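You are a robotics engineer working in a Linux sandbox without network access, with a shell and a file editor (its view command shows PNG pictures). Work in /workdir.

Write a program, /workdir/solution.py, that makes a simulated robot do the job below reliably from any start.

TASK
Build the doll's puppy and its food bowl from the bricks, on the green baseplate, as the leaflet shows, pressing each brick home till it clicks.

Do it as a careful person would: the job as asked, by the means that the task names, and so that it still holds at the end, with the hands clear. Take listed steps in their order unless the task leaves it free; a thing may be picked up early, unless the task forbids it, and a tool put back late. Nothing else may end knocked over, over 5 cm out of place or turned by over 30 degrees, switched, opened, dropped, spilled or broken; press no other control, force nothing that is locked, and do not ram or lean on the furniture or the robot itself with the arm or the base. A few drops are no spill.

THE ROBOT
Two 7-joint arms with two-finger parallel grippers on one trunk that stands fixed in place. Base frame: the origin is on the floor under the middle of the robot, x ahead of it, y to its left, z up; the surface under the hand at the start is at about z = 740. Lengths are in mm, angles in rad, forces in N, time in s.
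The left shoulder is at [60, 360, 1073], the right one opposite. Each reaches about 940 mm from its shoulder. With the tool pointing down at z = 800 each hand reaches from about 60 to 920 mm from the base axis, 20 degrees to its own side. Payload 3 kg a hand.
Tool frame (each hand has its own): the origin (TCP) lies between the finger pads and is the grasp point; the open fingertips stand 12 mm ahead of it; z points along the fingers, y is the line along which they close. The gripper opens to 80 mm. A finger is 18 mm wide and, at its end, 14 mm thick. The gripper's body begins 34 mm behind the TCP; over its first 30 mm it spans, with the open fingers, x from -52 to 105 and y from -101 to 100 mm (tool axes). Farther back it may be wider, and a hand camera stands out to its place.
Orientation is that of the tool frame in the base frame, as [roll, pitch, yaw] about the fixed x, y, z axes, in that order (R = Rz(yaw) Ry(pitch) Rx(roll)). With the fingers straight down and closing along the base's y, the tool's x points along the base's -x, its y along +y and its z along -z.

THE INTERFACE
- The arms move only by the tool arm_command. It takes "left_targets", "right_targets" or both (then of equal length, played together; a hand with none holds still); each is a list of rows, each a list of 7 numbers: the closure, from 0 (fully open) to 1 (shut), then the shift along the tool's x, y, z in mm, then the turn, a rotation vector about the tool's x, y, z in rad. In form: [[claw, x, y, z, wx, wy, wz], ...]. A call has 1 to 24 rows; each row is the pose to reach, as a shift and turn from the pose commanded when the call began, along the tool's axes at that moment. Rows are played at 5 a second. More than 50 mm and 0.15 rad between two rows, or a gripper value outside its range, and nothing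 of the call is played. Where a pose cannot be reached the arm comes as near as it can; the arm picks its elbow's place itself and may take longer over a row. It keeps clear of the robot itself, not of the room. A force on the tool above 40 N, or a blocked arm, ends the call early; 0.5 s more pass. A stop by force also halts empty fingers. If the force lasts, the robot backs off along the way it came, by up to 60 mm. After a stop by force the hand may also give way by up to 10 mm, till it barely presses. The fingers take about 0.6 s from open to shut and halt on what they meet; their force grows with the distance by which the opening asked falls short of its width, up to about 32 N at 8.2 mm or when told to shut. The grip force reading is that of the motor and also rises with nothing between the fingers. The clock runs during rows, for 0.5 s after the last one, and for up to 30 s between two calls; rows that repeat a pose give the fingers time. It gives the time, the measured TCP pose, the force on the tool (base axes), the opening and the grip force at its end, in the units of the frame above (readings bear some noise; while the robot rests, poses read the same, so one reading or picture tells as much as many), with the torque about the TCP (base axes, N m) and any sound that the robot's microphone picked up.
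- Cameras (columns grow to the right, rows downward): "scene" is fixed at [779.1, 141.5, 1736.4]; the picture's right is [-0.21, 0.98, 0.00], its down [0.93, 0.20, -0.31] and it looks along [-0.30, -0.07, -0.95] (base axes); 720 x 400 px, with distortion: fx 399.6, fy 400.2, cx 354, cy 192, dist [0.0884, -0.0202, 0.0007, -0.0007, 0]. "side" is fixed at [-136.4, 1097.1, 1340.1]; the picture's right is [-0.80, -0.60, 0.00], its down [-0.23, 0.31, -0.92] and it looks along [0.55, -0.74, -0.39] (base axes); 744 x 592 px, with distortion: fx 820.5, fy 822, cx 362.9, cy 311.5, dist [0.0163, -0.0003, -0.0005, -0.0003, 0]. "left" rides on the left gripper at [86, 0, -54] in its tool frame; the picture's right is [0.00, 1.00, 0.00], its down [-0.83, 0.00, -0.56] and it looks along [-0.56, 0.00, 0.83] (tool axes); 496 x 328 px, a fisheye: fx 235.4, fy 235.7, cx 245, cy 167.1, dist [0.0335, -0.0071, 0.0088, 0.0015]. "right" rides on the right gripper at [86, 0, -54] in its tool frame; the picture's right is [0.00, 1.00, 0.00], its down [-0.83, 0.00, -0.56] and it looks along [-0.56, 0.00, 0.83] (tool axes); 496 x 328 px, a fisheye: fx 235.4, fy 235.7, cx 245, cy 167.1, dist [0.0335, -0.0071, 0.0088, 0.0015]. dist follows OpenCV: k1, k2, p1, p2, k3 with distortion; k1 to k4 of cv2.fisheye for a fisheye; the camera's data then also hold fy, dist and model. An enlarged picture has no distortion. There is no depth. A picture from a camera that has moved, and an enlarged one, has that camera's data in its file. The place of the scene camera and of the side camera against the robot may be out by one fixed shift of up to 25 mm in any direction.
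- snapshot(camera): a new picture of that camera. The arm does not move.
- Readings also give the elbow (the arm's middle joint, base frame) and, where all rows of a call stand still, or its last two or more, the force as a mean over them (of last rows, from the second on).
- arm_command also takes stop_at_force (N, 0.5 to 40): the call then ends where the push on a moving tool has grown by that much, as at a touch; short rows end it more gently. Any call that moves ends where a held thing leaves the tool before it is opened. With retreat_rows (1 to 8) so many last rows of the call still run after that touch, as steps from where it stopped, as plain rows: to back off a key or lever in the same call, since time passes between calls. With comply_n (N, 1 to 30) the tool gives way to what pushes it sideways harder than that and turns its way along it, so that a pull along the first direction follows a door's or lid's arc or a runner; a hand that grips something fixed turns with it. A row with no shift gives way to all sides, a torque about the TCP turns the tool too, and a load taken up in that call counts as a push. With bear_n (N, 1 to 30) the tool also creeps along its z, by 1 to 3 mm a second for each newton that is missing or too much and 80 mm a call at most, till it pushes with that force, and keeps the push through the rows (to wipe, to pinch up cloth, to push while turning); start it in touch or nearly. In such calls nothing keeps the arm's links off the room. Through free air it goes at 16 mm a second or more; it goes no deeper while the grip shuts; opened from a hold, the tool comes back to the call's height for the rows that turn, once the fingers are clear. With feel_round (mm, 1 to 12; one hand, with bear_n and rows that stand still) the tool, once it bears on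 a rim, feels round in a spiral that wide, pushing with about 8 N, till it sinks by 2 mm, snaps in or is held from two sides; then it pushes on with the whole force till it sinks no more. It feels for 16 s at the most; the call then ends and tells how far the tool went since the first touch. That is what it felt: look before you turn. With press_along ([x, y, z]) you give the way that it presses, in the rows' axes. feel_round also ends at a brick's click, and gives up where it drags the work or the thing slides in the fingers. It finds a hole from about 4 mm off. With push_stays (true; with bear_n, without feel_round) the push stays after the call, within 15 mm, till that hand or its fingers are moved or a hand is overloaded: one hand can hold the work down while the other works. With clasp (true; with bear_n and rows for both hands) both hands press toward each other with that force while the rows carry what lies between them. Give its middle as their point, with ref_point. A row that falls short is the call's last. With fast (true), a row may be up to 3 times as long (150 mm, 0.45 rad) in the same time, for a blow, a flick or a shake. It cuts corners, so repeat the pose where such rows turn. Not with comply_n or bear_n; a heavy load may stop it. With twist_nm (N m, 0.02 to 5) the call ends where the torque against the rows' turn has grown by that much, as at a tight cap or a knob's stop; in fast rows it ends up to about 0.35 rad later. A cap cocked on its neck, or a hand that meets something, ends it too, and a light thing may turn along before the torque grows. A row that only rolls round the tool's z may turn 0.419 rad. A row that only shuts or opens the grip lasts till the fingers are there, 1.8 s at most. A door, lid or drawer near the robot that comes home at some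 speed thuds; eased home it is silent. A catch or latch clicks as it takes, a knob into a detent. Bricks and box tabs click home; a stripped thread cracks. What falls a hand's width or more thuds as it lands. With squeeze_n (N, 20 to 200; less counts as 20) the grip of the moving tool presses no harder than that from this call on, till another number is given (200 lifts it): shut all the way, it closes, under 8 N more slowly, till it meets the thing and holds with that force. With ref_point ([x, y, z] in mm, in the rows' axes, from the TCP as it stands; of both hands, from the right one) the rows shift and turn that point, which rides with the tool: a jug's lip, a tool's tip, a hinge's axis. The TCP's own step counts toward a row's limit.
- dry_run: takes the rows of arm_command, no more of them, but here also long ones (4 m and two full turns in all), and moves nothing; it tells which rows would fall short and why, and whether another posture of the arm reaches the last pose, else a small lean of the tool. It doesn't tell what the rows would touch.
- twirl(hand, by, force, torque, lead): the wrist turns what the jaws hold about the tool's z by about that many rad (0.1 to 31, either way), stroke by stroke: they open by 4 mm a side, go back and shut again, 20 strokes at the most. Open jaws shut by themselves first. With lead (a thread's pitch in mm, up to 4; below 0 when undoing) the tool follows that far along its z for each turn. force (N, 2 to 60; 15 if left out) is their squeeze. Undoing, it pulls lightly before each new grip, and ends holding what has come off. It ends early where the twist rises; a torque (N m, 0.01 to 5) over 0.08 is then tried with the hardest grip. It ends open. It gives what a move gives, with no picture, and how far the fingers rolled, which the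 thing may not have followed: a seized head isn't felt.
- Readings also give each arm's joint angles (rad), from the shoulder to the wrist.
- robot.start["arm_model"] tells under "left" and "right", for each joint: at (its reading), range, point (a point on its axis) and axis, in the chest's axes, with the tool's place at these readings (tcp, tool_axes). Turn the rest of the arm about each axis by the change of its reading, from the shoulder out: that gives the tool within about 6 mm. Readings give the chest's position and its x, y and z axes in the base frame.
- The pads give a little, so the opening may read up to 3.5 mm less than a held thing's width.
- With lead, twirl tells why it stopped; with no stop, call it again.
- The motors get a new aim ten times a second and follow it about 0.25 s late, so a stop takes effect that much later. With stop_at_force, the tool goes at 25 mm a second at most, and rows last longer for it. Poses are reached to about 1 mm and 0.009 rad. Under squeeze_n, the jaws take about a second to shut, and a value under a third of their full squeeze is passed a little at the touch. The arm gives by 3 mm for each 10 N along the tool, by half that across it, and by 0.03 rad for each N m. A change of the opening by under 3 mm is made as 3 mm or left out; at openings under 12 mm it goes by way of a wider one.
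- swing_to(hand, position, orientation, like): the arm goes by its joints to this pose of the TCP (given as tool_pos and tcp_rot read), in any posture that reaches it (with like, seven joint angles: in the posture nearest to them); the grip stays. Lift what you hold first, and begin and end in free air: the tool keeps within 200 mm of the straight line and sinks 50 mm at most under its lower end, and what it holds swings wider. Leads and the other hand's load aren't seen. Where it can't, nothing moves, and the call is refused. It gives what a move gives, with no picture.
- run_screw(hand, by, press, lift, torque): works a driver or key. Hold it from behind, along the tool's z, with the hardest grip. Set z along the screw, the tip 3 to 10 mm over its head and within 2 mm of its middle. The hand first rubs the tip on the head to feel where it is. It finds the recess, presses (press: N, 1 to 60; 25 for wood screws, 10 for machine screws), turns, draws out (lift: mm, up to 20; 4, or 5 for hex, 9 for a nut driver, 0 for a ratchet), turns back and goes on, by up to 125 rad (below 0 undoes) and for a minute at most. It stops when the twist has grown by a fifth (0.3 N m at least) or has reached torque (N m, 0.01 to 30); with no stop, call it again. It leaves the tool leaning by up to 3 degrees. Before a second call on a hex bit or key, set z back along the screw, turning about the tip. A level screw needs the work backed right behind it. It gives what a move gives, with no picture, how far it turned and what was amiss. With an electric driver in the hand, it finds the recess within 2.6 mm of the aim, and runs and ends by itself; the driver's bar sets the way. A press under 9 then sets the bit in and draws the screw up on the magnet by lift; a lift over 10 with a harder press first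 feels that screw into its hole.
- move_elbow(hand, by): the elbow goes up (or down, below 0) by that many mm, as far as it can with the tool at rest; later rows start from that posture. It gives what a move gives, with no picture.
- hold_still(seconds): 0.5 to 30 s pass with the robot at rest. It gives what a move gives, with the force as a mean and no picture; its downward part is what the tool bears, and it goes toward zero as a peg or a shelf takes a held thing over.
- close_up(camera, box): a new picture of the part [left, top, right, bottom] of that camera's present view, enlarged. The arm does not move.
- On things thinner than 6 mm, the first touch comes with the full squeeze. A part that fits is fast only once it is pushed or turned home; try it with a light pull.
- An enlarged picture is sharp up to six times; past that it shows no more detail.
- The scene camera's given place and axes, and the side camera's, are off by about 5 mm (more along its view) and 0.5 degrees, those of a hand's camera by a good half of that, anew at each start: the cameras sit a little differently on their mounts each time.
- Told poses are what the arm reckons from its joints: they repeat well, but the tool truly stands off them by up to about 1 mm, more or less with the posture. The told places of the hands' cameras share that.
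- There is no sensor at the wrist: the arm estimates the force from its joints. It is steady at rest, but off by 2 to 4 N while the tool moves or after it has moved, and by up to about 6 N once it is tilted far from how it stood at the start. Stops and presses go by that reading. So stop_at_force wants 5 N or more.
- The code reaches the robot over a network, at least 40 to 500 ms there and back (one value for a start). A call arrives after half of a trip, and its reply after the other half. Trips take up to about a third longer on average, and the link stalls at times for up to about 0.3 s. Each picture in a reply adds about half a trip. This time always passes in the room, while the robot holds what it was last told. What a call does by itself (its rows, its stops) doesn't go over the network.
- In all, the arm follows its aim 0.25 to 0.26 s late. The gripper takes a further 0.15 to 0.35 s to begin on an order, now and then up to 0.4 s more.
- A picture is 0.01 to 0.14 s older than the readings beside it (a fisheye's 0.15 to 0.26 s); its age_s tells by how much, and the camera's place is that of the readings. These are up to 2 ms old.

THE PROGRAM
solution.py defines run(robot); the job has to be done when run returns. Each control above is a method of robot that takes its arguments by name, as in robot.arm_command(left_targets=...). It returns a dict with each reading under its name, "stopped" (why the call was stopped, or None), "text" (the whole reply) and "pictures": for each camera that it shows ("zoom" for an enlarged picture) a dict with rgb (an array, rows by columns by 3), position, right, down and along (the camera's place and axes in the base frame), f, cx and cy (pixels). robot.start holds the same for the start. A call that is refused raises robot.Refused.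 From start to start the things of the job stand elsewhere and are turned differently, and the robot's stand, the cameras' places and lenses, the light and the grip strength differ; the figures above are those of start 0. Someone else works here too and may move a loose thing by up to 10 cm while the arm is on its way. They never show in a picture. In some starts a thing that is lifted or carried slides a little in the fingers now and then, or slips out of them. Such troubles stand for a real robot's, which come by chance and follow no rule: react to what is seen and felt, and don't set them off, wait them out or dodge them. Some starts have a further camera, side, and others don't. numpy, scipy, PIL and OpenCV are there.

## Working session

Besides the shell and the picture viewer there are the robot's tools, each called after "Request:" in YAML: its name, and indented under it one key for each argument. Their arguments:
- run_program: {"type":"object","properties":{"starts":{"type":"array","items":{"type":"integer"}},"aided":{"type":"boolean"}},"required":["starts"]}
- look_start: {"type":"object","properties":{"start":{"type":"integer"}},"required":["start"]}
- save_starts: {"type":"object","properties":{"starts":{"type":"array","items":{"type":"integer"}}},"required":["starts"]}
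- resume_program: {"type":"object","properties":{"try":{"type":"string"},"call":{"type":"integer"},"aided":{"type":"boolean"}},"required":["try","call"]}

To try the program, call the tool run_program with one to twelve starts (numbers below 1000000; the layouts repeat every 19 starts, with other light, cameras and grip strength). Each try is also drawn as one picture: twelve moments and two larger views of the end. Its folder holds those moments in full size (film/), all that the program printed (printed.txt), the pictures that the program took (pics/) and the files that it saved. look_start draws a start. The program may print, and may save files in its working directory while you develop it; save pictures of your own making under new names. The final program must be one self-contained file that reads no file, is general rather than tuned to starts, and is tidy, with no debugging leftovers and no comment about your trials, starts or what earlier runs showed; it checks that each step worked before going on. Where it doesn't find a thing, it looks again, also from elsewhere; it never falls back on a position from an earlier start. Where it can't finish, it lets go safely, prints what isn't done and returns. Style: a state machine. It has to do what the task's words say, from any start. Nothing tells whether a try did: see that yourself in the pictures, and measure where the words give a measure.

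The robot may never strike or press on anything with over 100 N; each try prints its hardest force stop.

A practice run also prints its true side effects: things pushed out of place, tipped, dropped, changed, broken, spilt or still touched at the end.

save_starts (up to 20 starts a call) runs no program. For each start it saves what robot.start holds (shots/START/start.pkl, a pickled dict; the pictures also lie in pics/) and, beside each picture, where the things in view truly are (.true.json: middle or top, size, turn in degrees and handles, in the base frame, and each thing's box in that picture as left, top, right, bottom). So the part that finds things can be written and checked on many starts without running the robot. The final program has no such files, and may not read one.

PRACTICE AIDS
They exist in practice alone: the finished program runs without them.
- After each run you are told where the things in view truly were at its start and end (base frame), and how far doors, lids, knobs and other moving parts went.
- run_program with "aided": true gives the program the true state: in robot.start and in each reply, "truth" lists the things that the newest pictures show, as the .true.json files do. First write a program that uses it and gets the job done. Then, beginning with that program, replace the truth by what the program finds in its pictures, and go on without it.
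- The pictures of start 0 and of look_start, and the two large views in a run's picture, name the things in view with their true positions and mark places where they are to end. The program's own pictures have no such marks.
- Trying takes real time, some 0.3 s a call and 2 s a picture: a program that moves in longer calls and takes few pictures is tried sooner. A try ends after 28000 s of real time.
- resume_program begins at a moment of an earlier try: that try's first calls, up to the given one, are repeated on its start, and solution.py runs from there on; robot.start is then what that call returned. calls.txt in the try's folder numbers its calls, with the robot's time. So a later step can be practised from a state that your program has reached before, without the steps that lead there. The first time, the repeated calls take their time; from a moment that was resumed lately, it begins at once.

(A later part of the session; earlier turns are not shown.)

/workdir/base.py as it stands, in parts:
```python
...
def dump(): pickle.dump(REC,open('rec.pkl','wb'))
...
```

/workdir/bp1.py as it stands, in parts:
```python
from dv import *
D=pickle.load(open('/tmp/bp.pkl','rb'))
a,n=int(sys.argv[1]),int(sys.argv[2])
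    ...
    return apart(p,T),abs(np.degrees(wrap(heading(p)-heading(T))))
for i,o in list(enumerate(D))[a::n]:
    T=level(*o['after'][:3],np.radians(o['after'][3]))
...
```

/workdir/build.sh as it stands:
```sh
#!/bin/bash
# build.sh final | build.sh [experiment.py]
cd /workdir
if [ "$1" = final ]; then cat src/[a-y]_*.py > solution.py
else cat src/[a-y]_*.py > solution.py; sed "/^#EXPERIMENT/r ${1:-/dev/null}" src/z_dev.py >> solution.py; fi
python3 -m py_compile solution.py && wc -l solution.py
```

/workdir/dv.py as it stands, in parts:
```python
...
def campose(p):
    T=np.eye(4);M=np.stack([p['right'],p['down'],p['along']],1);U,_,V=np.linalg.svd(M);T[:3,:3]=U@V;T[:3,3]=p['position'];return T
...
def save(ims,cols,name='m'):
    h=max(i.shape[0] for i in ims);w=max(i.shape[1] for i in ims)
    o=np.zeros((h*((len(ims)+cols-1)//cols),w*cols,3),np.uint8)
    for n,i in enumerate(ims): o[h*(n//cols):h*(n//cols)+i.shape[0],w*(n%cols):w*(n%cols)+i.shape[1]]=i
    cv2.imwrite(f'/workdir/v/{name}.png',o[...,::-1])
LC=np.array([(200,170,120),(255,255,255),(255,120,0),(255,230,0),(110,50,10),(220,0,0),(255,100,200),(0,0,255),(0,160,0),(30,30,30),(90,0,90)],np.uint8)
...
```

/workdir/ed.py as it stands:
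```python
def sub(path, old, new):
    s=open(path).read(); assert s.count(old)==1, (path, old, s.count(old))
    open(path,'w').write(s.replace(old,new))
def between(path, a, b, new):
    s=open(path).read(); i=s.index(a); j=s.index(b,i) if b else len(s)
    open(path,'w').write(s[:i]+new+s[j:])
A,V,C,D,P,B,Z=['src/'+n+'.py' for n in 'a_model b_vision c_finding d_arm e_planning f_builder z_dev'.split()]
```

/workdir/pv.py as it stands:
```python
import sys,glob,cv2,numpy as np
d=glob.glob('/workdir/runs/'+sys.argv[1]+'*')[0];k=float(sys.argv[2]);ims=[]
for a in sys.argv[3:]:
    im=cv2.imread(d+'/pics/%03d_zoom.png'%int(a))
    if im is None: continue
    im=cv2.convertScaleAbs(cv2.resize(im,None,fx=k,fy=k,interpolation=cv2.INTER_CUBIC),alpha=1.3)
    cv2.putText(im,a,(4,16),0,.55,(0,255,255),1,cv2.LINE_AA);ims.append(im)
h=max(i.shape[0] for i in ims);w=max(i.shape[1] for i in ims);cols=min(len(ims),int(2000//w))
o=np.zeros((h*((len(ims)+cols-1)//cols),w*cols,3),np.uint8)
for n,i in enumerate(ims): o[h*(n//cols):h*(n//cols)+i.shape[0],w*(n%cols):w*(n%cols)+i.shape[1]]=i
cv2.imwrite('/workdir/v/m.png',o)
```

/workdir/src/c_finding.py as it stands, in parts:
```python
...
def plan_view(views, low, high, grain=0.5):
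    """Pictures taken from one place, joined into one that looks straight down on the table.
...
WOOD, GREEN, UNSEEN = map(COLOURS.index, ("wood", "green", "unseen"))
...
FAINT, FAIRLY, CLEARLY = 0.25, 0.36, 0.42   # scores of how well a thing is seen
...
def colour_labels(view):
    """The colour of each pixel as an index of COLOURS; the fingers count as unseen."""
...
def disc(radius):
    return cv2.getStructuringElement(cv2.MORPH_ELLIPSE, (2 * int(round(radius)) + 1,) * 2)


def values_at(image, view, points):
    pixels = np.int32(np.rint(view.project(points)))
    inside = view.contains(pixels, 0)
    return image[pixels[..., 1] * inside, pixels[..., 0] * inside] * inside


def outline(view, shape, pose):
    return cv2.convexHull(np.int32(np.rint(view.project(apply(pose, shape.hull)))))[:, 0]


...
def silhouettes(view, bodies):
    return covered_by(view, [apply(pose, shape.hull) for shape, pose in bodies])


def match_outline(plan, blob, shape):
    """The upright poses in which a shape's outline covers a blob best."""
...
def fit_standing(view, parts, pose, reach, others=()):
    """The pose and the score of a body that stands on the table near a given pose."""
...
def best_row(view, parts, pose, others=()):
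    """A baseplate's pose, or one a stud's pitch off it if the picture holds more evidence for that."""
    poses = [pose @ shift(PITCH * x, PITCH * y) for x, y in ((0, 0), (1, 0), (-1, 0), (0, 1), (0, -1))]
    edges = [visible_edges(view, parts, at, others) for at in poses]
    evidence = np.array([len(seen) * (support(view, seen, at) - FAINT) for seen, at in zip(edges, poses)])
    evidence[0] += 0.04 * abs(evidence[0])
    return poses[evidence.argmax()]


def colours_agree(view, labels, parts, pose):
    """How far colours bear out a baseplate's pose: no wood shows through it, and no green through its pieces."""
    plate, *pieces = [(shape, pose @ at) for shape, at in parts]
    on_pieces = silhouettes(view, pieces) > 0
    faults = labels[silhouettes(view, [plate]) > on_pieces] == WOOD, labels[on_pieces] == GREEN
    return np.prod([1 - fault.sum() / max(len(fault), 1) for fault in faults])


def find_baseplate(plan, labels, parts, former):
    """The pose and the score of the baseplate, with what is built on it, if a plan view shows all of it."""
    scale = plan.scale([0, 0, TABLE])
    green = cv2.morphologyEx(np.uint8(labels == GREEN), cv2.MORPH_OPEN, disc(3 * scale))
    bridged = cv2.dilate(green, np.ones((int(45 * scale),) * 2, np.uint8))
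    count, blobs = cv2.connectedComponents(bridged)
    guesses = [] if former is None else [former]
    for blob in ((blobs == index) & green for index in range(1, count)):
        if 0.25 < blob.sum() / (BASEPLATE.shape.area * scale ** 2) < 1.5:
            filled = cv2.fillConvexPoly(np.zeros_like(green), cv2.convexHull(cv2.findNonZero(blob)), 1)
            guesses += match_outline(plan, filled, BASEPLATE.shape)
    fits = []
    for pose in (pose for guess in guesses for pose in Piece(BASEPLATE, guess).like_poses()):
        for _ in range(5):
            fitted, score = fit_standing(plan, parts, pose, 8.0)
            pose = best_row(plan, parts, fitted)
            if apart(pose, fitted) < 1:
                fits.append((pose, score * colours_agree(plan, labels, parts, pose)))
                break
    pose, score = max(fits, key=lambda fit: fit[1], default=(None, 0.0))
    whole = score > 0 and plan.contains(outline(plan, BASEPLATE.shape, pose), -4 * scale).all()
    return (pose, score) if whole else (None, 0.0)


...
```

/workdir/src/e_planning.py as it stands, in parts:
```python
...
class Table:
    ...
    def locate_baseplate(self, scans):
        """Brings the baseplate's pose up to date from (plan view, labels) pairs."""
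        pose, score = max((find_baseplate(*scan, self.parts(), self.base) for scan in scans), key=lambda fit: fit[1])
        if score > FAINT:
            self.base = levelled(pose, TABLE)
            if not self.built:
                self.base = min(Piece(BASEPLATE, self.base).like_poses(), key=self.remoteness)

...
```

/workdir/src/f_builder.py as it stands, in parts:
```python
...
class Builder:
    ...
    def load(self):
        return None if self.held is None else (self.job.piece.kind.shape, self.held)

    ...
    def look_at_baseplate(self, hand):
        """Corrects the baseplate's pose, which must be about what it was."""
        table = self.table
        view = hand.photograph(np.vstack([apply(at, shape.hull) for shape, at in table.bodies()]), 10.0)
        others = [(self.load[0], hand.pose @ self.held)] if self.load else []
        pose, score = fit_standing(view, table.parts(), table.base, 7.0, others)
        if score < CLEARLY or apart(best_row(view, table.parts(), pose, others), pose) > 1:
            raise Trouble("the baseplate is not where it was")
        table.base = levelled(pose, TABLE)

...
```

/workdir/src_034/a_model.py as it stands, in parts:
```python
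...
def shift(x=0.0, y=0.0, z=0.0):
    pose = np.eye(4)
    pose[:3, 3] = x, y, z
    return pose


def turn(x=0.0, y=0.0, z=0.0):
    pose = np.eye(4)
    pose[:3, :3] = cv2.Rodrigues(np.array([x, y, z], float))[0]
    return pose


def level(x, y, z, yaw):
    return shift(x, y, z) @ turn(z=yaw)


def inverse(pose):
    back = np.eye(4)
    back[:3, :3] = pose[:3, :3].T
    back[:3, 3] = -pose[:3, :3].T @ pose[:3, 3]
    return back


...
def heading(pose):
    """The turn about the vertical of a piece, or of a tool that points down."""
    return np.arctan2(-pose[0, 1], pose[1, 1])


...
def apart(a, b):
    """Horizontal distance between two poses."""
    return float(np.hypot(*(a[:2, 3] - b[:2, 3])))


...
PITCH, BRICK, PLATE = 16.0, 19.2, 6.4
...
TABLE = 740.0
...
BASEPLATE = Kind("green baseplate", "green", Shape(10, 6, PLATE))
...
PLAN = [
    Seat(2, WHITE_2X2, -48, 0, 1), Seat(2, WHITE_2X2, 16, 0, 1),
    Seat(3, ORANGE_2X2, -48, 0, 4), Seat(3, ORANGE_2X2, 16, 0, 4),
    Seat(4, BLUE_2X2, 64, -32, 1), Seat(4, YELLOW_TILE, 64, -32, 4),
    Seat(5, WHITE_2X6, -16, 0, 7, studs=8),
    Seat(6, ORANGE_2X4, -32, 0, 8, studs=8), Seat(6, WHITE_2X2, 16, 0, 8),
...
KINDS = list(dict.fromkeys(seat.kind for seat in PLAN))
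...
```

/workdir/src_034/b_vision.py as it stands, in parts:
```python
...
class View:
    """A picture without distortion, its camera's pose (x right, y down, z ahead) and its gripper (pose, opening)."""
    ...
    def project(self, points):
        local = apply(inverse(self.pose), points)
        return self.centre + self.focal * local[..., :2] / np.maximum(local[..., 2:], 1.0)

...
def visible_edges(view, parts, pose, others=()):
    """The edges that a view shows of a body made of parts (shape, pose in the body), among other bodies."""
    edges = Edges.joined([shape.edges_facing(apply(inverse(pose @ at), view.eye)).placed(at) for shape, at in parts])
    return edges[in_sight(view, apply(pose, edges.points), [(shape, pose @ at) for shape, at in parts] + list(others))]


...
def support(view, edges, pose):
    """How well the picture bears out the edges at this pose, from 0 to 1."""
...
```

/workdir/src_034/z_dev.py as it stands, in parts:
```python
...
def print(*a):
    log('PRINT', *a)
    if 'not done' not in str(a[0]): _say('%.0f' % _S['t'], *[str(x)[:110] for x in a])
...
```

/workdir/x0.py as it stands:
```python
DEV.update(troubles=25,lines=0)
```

```bash
cd /workdir; python3 - <<'E'
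from ed import *
sub(P,'''        if score > FAINT:
            self.base = levelled''','''        if score > (FAINT if self.base is None else FAIRLY):
            self.base = levelled''')
E
cat > bp2.py <<'E'
from dv import *
D=pickle.load(open('/tmp/bp.pkl','rb'));ims=[]
for i in map(int,sys.argv[1:]):
    o=D[i];T=level(*o['after'][:3],np.radians(o['after'][3]))
    s=o['scan'][0];plan=View(cv2.imdecode(s[0],1),*s[1:]);labels=colour_labels(plan)
    c=np.int32(plan.project(T[:3,3]));
    for im in (cv2.convertScaleAbs(plan.rgb,alpha=1.4),np.ascontiguousarray(LC[labels])):
        cv2.polylines(im,[outline(plan,BASEPLATE.shape,T)],True,(0,255,255),1)
        im=cv2.copyMakeBorder(im,250,250,250,250,0)[c[1]+10:c[1]+490,c[0]+10:c[0]+490].copy();cv2.putText(im,str(i),(5,15),0,.6,(255,255,0));ims.append(im)
save(ims,4)
E
python3 bp2.py 136 145 215 233 244 248
```

```text
(no output)
```

View /workdir/v/m.png

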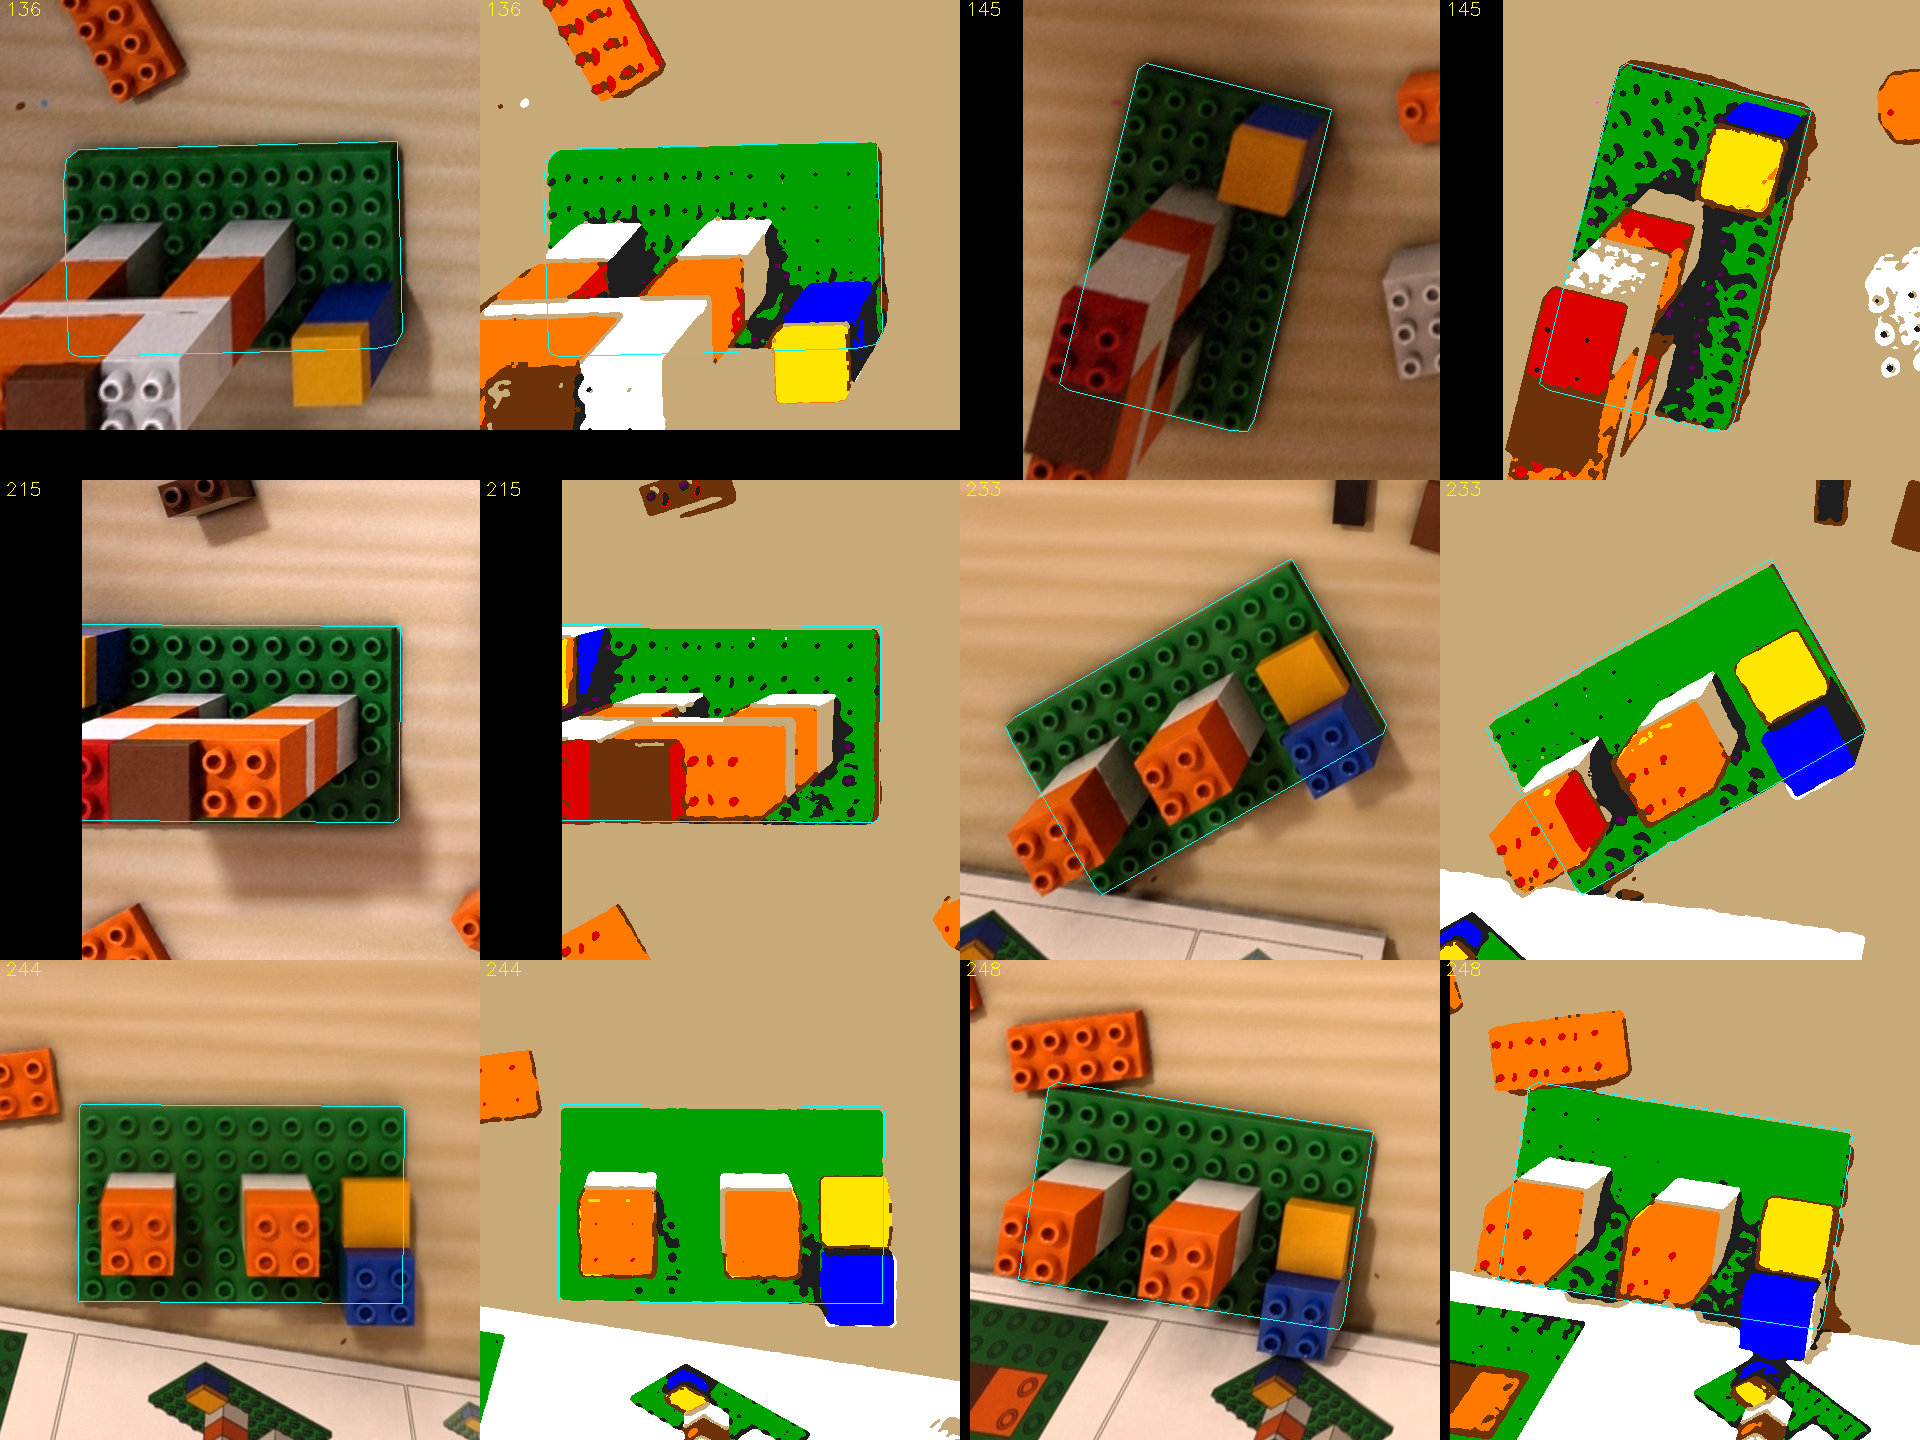

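```bash
cd /workdir; python3 - <<'E'
from ed import *
between(C,'def find_baseplate(','    fits = []\n','''def guess_baseplate(plan, labels):
    """Poses in which the baseplate covers a patch of green and keeps off the wood round it."""
    scale = plan.scale([0, 0, TABLE])
    green = cv2.morphologyEx(np.uint8(labels == GREEN), cv2.MORPH_CLOSE, disc(2 * scale))
    green = cv2.morphologyEx(green, cv2.MORPH_OPEN, disc(3 * scale))
    patches = {}
    for bridge in (6, 45):
        count, blobs = cv2.connectedComponents(cv2.dilate(green, square(bridge * scale)))
        patches |= {blob.sum(): blob for blob in ((blobs == index) & green for index in range(1, count))}
    for area, blob in patches.items():
        if 0.25 < area / (BASEPLATE.shape.area * scale ** 2) < 1.5:
            filled = cv2.fillConvexPoly(np.zeros_like(green), cv2.convexHull(cv2.findNonZero(blob)), 1)
            hidden = cv2.dilate(filled, square(90 * scale)) & (labels != WOOD)
            yield from match_outline(plan, np.maximum(filled, 0.45 * hidden), BASEPLATE.shape)


def find_baseplate(plan, labels, parts, former):
    """The pose and the score of the baseplate, with what is built on it, if a plan view shows all of it."""
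    guesses = ([] if former is None else [former]) + list(guess_baseplate(plan, labels))
''')
sub(C,'''pose), -4 * scale).all()
    return (pose''','''pose), -8).all()
    return (pose''')
sub(C,'''def values_at(''','''def square(side):
    return np.ones((int(side),) * 2, np.uint8)


def values_at(''')
E
python3 --version
(OMP_NUM_THREADS=1 timeout 570 python3 bp1.py 0 2 > /tmp/bp_0.txt 2>&1 &  OMP_NUM_THREADS=1 timeout 570 python3 bp1.py 1 2 > /tmp/bp_1.txt 2>&1; wait); cat /tmp/bp_?.txt | wc -l;  cat /tmp/bp_?.txt | sort -n | grep -E 'BAD|inview . 1.*(flip|lost) none|Error' | grep -v '028_start10 . 1[2-9]' | cut -c1-190
```

```text
Python 3.13.15
210
92 | 032_start14 | 1070.8 | n | 13 | inview | 0 | held | 0 | flip none 0.00 | agree 0.90 flipped 0.41*0.58 | lost BAD(45,90) 0.16 | 1.8s
```

```bash
cd /workdir; sed -i 's/list(enumerate(D))\[a::n\]/list(enumerate(D))[a::n]/' bp1.py; cat > bp3.py <<'E'
from dv import *
res=[]
for d in sorted(glob.glob('runs/03[02]_*')):
    R=pickle.load(open(d+'/rec.pkl','rb'))['rec']
    for r,nx in zip(R,R[1:]):
        if r['state']!='approach' or nx['state']!='approach' or nx['base'] is r['base'] or np.allclose(nx['base'],r['base']): continue
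        v=View(cv2.imdecode(r['jpg'],1),r['pose'],r['f'],r['c'],(r['tool'],r['w']));labels=colour_labels(v)
        labels[silhouettes(v,[(KINDS[r['kind']].shape,r['tool']@r['held'])])>0]=UNSEEN
        parts=[(BASEPLATE.shape,np.eye(4))]+[(PLAN[k].kind.shape,PLAN[k].pose) for k in r['built']]
        T=nx['base']
        res.append((colours_agree(v,labels,parts,T),colours_agree(v,labels,parts,T@turn(z=np.pi)),colours_agree(v,labels,parts,T@shift(-32)@turn(z=np.pi)),len(r['built']),d[5:],r['n']))
res.sort();print(len(res));[print(r) for r in res[:8]]
A=np.array([r[:4] for r in res])
for n in range(20):
    a=A[A[:,3]==n];print(n,len(a),np.percentile(a[:,0],[0,50]),np.percentile(a[:,1],[0,50,100]),np.percentile(a[:,2],[0,50,100]))
E
(OMP_NUM_THREADS=1 timeout 570 python3 bp1.py 200 1 > /tmp/bp_2.txt 2>&1 &  OMP_NUM_THREADS=1 timeout 570 python3 bp3.py; wait);  wc -l /tmp/bp_2.txt;  grep -E 'BAD|inview . 1.*(flip|lost) none|Error' /tmp/bp_2.txt | cut -c1-190
```

```text
470
(np.float64(0.8452486415960098), np.float64(0.7870094170351615), np.float64(0.794631399433879), 16, '030_start23', 194)
(np.float64(0.8717181467375247), np.float64(0.6514476341155747), np.float64(0.864499638167851), 10, '030_start23', 133)
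(np.float64(0.8910686352020815), np.float64(0.8077337885694162), np.float64(0.8048179902899056), 16, '030_start37', 211)
(np.float64(0.8958586705327073), np.float64(0.6695826986172955), np.float64(0.9080566509373095), 10, '032_start1', 166)
(np.float64(0.9006771053055529), np.float64(0.7390392259339389), np.float64(0.7526105222229656), 7, '030_start27', 105)
(np.float64(0.90068388907688), np.float64(0.6309862601559183), np.float64(0.7581393516924296), 3, '032_start11', 80)
(np.float64(0.9037926761172831), np.float64(0.6919666007208438), np.float64(0.8965921159199688), 10, '030_start21', 133)
(np.float64(0.9072497678966659), np.float64(0.7430212890243317), np.float64(0.4913341318536488), 1, '030_start23', 40)
0 24 [0.94 0.96] [0.94 0.96 0.99] [0.74 0.88 0.99]
1 24 [0.91 0.97] [0.   0.13 0.92] [0.22 0.31 0.73]
2 24 [0.91 0.97] [0.2  0.53 0.94] [0.76 0.85 0.96]
3 24 [0.9  0.95] [0.21 0.55 0.96] [0.71 0.76 0.97]
4 24 [0.92 0.97] [0.48 0.62 0.75] [0.74 0.8  0.99]
5 24 [0.91 0.96] [0.62 0.69 0.95] [0.72 0.93 0.99]
6 24 [0.93 0.96] [0.6  0.65 0.73] [0.77 0.97 0.99]
7 24 [0.9  0.96] [0.62 0.69 0.81] [0.75 0.83 0.98]
8 24 [0.93 0.96] [0.63 0.74 0.81] [0.79 0.94 0.99]
9 24 [0.93 0.96] [0.66 0.72 0.78] [0.78 0.89 0.96]
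10 23 [0.87 0.96] [0.65 0.75 0.86] [0.79 0.91 0.99]
11 23 [0.91 0.96] [0.68 0.74 0.83] [0.76 0.82 0.95]
12 23 [0.92 0.96] [0.67 0.78 0.86] [0.7  0.9  0.99]
13 23 [0.91 0.96] [0.67 0.78 0.82] [0.65 0.8  0.97]
14 23 [0.92 0.95] [0.76 0.81 0.87] [0.74 0.9  0.99]
15 23 [0.94 0.96] [0.73 0.83 0.88] [0.54 0.88 0.99]
16 23 [0.85 0.96] [0.74 0.88 0.97] [0.77 0.83 0.88]
17 23 [0.92 0.96] [0.78 0.83 0.94] [0.69 0.73 1.  ]
18 23 [0.93 0.96] [0.75 0.83 0.9 ] [0.56 0.88 0.99]
19 23 [0.93 0.95] [0.74 0.84 0.88] [0.71 0.88 0.93]
59 /tmp/bp_2.txt
```

```bash
cd /workdir; cat > bp4.py <<'E'
from dv import *
res=[]
for d in sorted(glob.glob('runs/03[02]_*'))[int(sys.argv[1])::2]:
    R=pickle.load(open(d+'/rec.pkl','rb'))['rec']
    for r,nx in zip(R,R[1:]):
        if r['state']!='approach' or nx['state']!='approach' or nx['base'] is r['base'] or np.allclose(nx['base'],r['base']): continue
        v=View(cv2.imdecode(r['jpg'],1),r['pose'],r['f'],r['c'],(r['tool'],r['w']))
        others=[(KINDS[r['kind']].shape,r['tool']@r['held'])]
        parts=[(BASEPLATE.shape,np.eye(4))]+[(PLAN[k].kind.shape,PLAN[k].pose) for k in r['built']]
        T,_=fit_standing(v,parts,nx['base'],2.0,others)
        ev=[]
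        for at in (T,T@turn(z=np.pi),T@shift(-32)@turn(z=np.pi)):
            e=visible_edges(v,parts,at,others);ev.append(len(e)*(support(v,e,at)-FAINT))
        res.append((ev[1]/ev[0],ev[2]/ev[0],len(r['built']),d[5:],r['n']))
pickle.dump(res,open('/tmp/bp4_%s.pkl'%sys.argv[1],'wb'))
E
(OMP_NUM_THREADS=1 python3 bp4.py 0 & OMP_NUM_THREADS=1 python3 bp4.py 1; wait); python3 - <<'E'
import pickle,numpy as np
np.set_printoptions(precision=2,suppress=True)
res=pickle.load(open('/tmp/bp4_0.pkl','rb'))+pickle.load(open('/tmp/bp4_1.pkl','rb'))
A=np.array([r[:3] for r in res])
for n in range(20):
    a=A[A[:,2]==n];print(n,len(a),np.percentile(a[:,0],[0,50,100]),np.percentile(a[:,1],[0,50,100]))
E
```

```text
0 24 [1. 1. 1.] [0.5  0.66 0.9 ]
1 24 [0.64 0.8  0.88] [0.31 0.4  0.72]
2 24 [0.51 0.6  0.83] [0.64 0.73 0.91]
3 24 [0.35 0.47 0.72] [0.35 0.48 0.68]
4 24 [0.32 0.48 0.68] [0.39 0.71 0.77]
5 24 [0.19 0.35 0.5 ] [0.34 0.68 0.76]
6 24 [0.45 0.52 0.68] [0.57 0.63 0.83]
7 24 [0.33 0.53 0.61] [0.58 0.73 0.84]
8 24 [0.24 0.42 0.46] [0.5  0.56 0.62]
9 24 [0.46 0.52 0.56] [0.59 0.71 0.8 ]
10 23 [0.22 0.43 0.54] [0.61 0.68 0.84]
11 23 [0.39 0.43 0.48] [0.55 0.68 0.75]
12 23 [0.3  0.4  0.57] [0.48 0.55 0.7 ]
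13 23 [0.27 0.39 0.43] [0.32 0.39 0.51]
14 23 [-0.34  0.29  0.4 ] [0.14 0.25 0.34]
15 23 [-0.    0.21  0.29] [0.1  0.35 0.44]
16 23 [0.02 0.19 0.29] [0.24 0.36 0.46]
17 23 [0.03 0.21 0.29] [0.11 0.38 0.46]
18 23 [-0.04  0.18  0.3 ] [0.02 0.34 0.39]
19 23 [0.02 0.17 0.29] [0.19 0.31 0.4 ]
```

```bash
cd /workdir; python3 - <<'E'
from ed import *
sub(C,'''    """A baseplate's pose, or one a stud's pitch off it if the picture holds more evidence for that."""
    poses = [pose @ shift(PITCH * x, PITCH * y) for x, y in ((0, 0), (1, 0), (-1, 0), (0, 1), (0, -1))]
''','''    """A baseplate's pose, or one a stud's pitch or half a turn off it if the picture holds more evidence for that."""
    steps = [shift(PITCH * x, PITCH * y) for x, y in ((1, 0), (-1, 0), (0, 1), (0, -1))] + [turn(z=np.pi)]
    poses = [pose] + [pose @ step for step in steps]
''')
sub(C,'if apart(pose, fitted) < 1:','if pose is fitted:')
sub(B,'apart(best_row(view, table.parts(), pose, others), pose) > 1:','best_row(view, table.parts(), pose, others) is not pose:')
E
grep -n "best_row" src/*.py; cat > bp5.py <<'E'
from dv import *
import json
d='runs/034_start52/pics/'
def view(n):
    j=json.load(open(d+'%03d_zoom.json'%n));j['rgb']=cv2.imread(d+'%03d_zoom.png'%n)[...,::-1].copy();P=campose(j)
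    mount=shift(86,0,-54);mount[:3,:3]=np.array([[0,1,0],[-.83,0,-.56],[-.56,0,.83]]).T;u,_,v=np.linalg.svd(mount[:3,:3]);mount[:3,:3]=u@v
    return View(j['rgb'],P,j['f'],(j['cx'],j['cy']),(P@inverse(mount),32.))
parts=[(BASEPLATE.shape,np.eye(4))]+[(s.kind.shape,s.pose) for s in PLAN[:6]]
ps=lambda p: None if p is None else (p[:2,3],np.degrees(heading(p)))
def scan(ns,c):
    p=plan_view([view(n) for n in ns],np.array(c)-210.,np.array(c)+210.);return p,colour_labels(p)
b=scan((290,291,292,293),(550,90));T,s=find_baseplate(*b,parts,None);print(ps(T),s)
for f in (T@turn(z=np.pi/2),T@turn(z=np.pi)): r=find_baseplate(*b,parts,f);print(ps(r[0]),r[1])
for y in (250,270,290,310):
  a=scan((262,263,264,265),(690,y));r=find_baseplate(*a,parts,T);print(ps(r[0]),r[1])
E
python3 bp5.py; (OMP_NUM_THREADS=1 timeout 500 python3 bp1.py 0 4 > /tmp/bp_0.txt 2>&1 &  OMP_NUM_THREADS=1 timeout 500 python3 bp1.py 1 4 > /tmp/bp_1.txt 2>&1; wait); cat /tmp/bp_[01].txt | wc -l;  cat /tmp/bp_[01].txt | sort -n | grep -E 'BAD|inview . 1.*(flip|lost) none|Error' | grep -v '028_start10 . 1[2-9]' | cut -c1-190
```

```text
src/c_finding.py:159:def best_row(view, parts, pose, others=()):
src/c_finding.py:200:            pose = best_row(plan, parts, fitted)
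src/f_builder.py:160:        if score < CLEARLY or best_row(view, table.parts(), pose, others) is not pose:
(array([548.33,  89.88]), np.float64(87.7603348330468)) 0.6180236267536863
(array([548.33,  89.88]), np.float64(87.7603348330468)) 0.6180236267536863
(array([548.28,  89.91]), np.float64(87.7628720156383)) 0.6183471963151532
None 0.0
None 0.0
None 0.0
None 0.0
130
```

```bash
cd /workdir; cat > pe.py <<'E'
import glob,re,sys
d=glob.glob('runs/'+sys.argv[1]+'*')[0]
p=sorted(int(re.findall(r'(\d+)_zoom',f)[0]) for f in glob.glob(d+'/pics/*_zoom.png'))
L=[l.split() for l in open(d+'/calls.txt')];k=0;last=-9
for i,l in enumerate(L):
    if l[3]=='close_up': k+=1
    if l[3]=='hold_still':
        if i>last+1: print('call',l[0],l[1],'s before',*p[max(0,k-10):k],'after',*p[k:k+14])
        last=i
E
cat runs/034_start53/printed.txt runs/034_start59/printed.txt; python3 pe.py 034_start53; python3 pe.py 034_start59
```

```text
press: the red 2x2 plate is not in the fingers as it should be
verify: the white 2x3 brick does not sit on its seat
call 456 752.3 s before 458 463 468 470 479 485 491 493 499 504 after 510 511 512 513 515 522 526 529 532 534 537 540 541 544
call 450 523.5 s before 463 465 467 469 472 476 478 484 488 491 after 497 498 499 500 503 506 509 516 519 522 523 525 527 529
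```

```bash
cd /workdir; python3 pv.py 034_start53 0.8 458 463 468 470 479 485 491 493 499 504; cp v/m.png v/a.png; python3 pv.py 034_start59 0.8 463 465 467 469 472 476 478 484 488 491 497 498 499 500 503 506 509 516 519 522;  python3 -c "
import cv2,numpy as np
a,b=cv2.imread('v/a.png'),cv2.imread('v/m.png');w=max(a.shape[1],b.shape[1])
cv2.imwrite('v/m.png',np.vstack([np.pad(i,((0,0),(0,w-i.shape[1]),(0,0))) for i in (a,b)]))"
```

```text
(no output)
```

View /workdir/v/m.png

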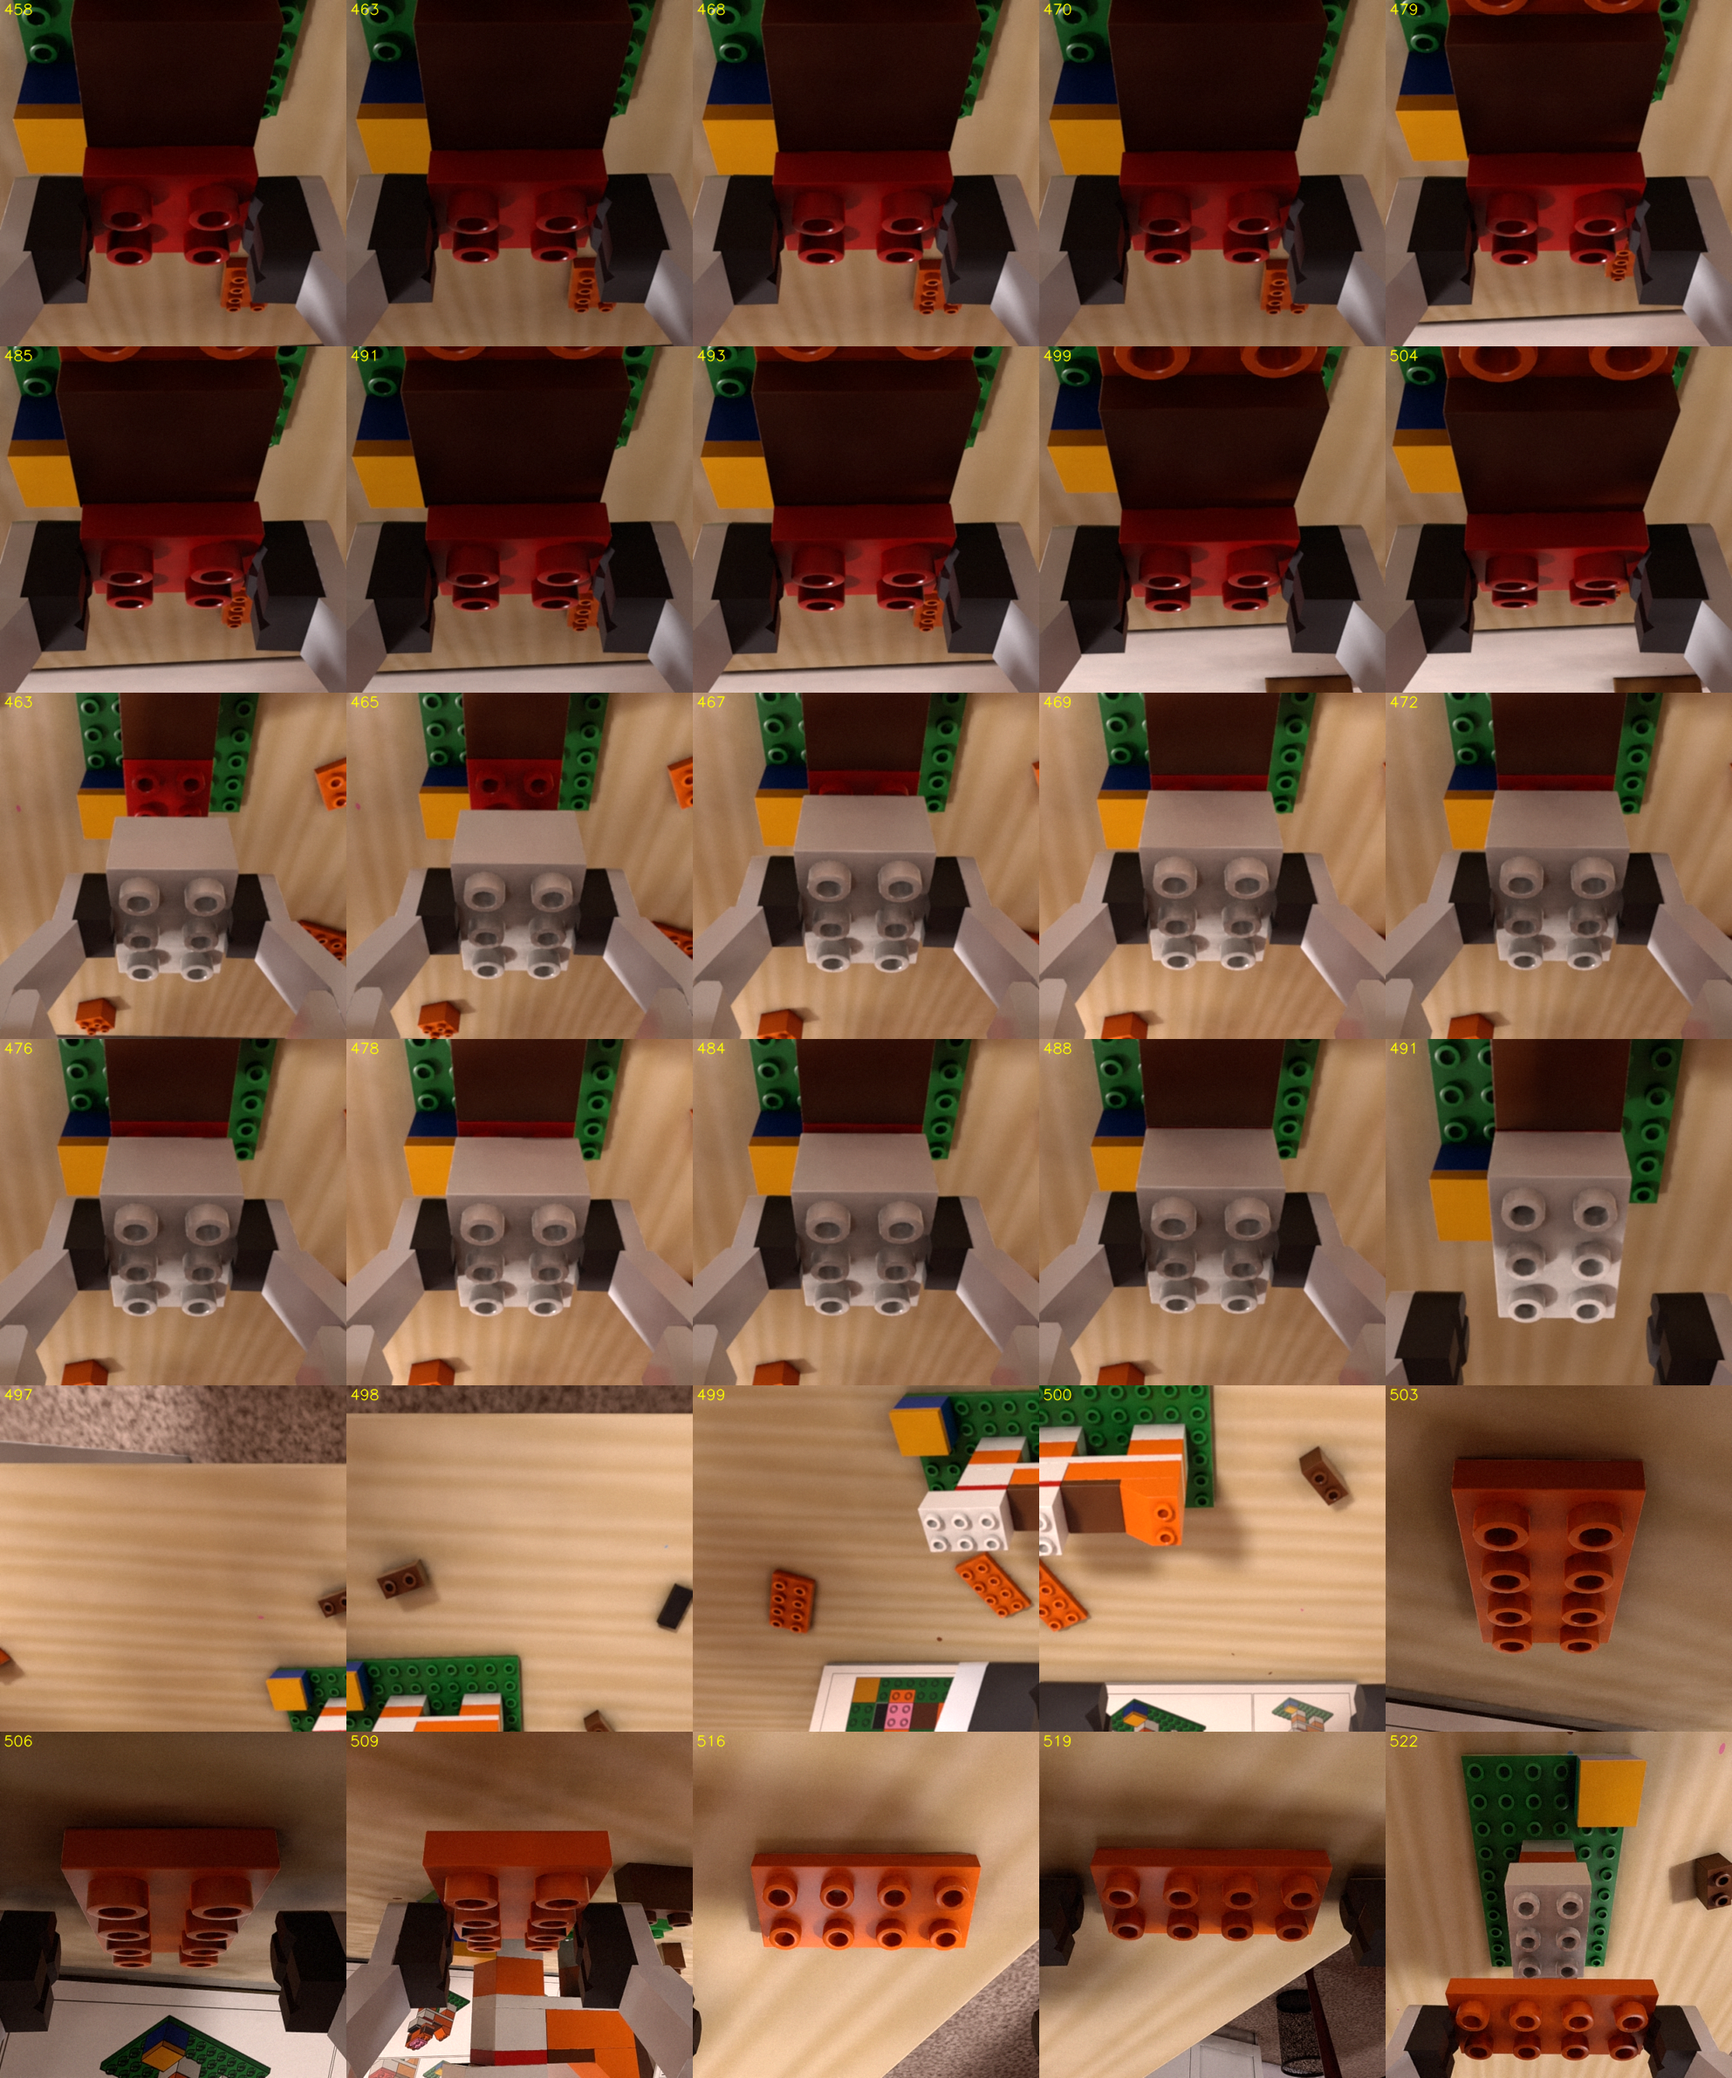

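```bash
cd /workdir; rm -rf src_035; cp -r src src_035; echo "DEV.update(troubles=40,lines=6)" > x0.py; ./build.sh x0.py
```

```text
2254 solution.py
```

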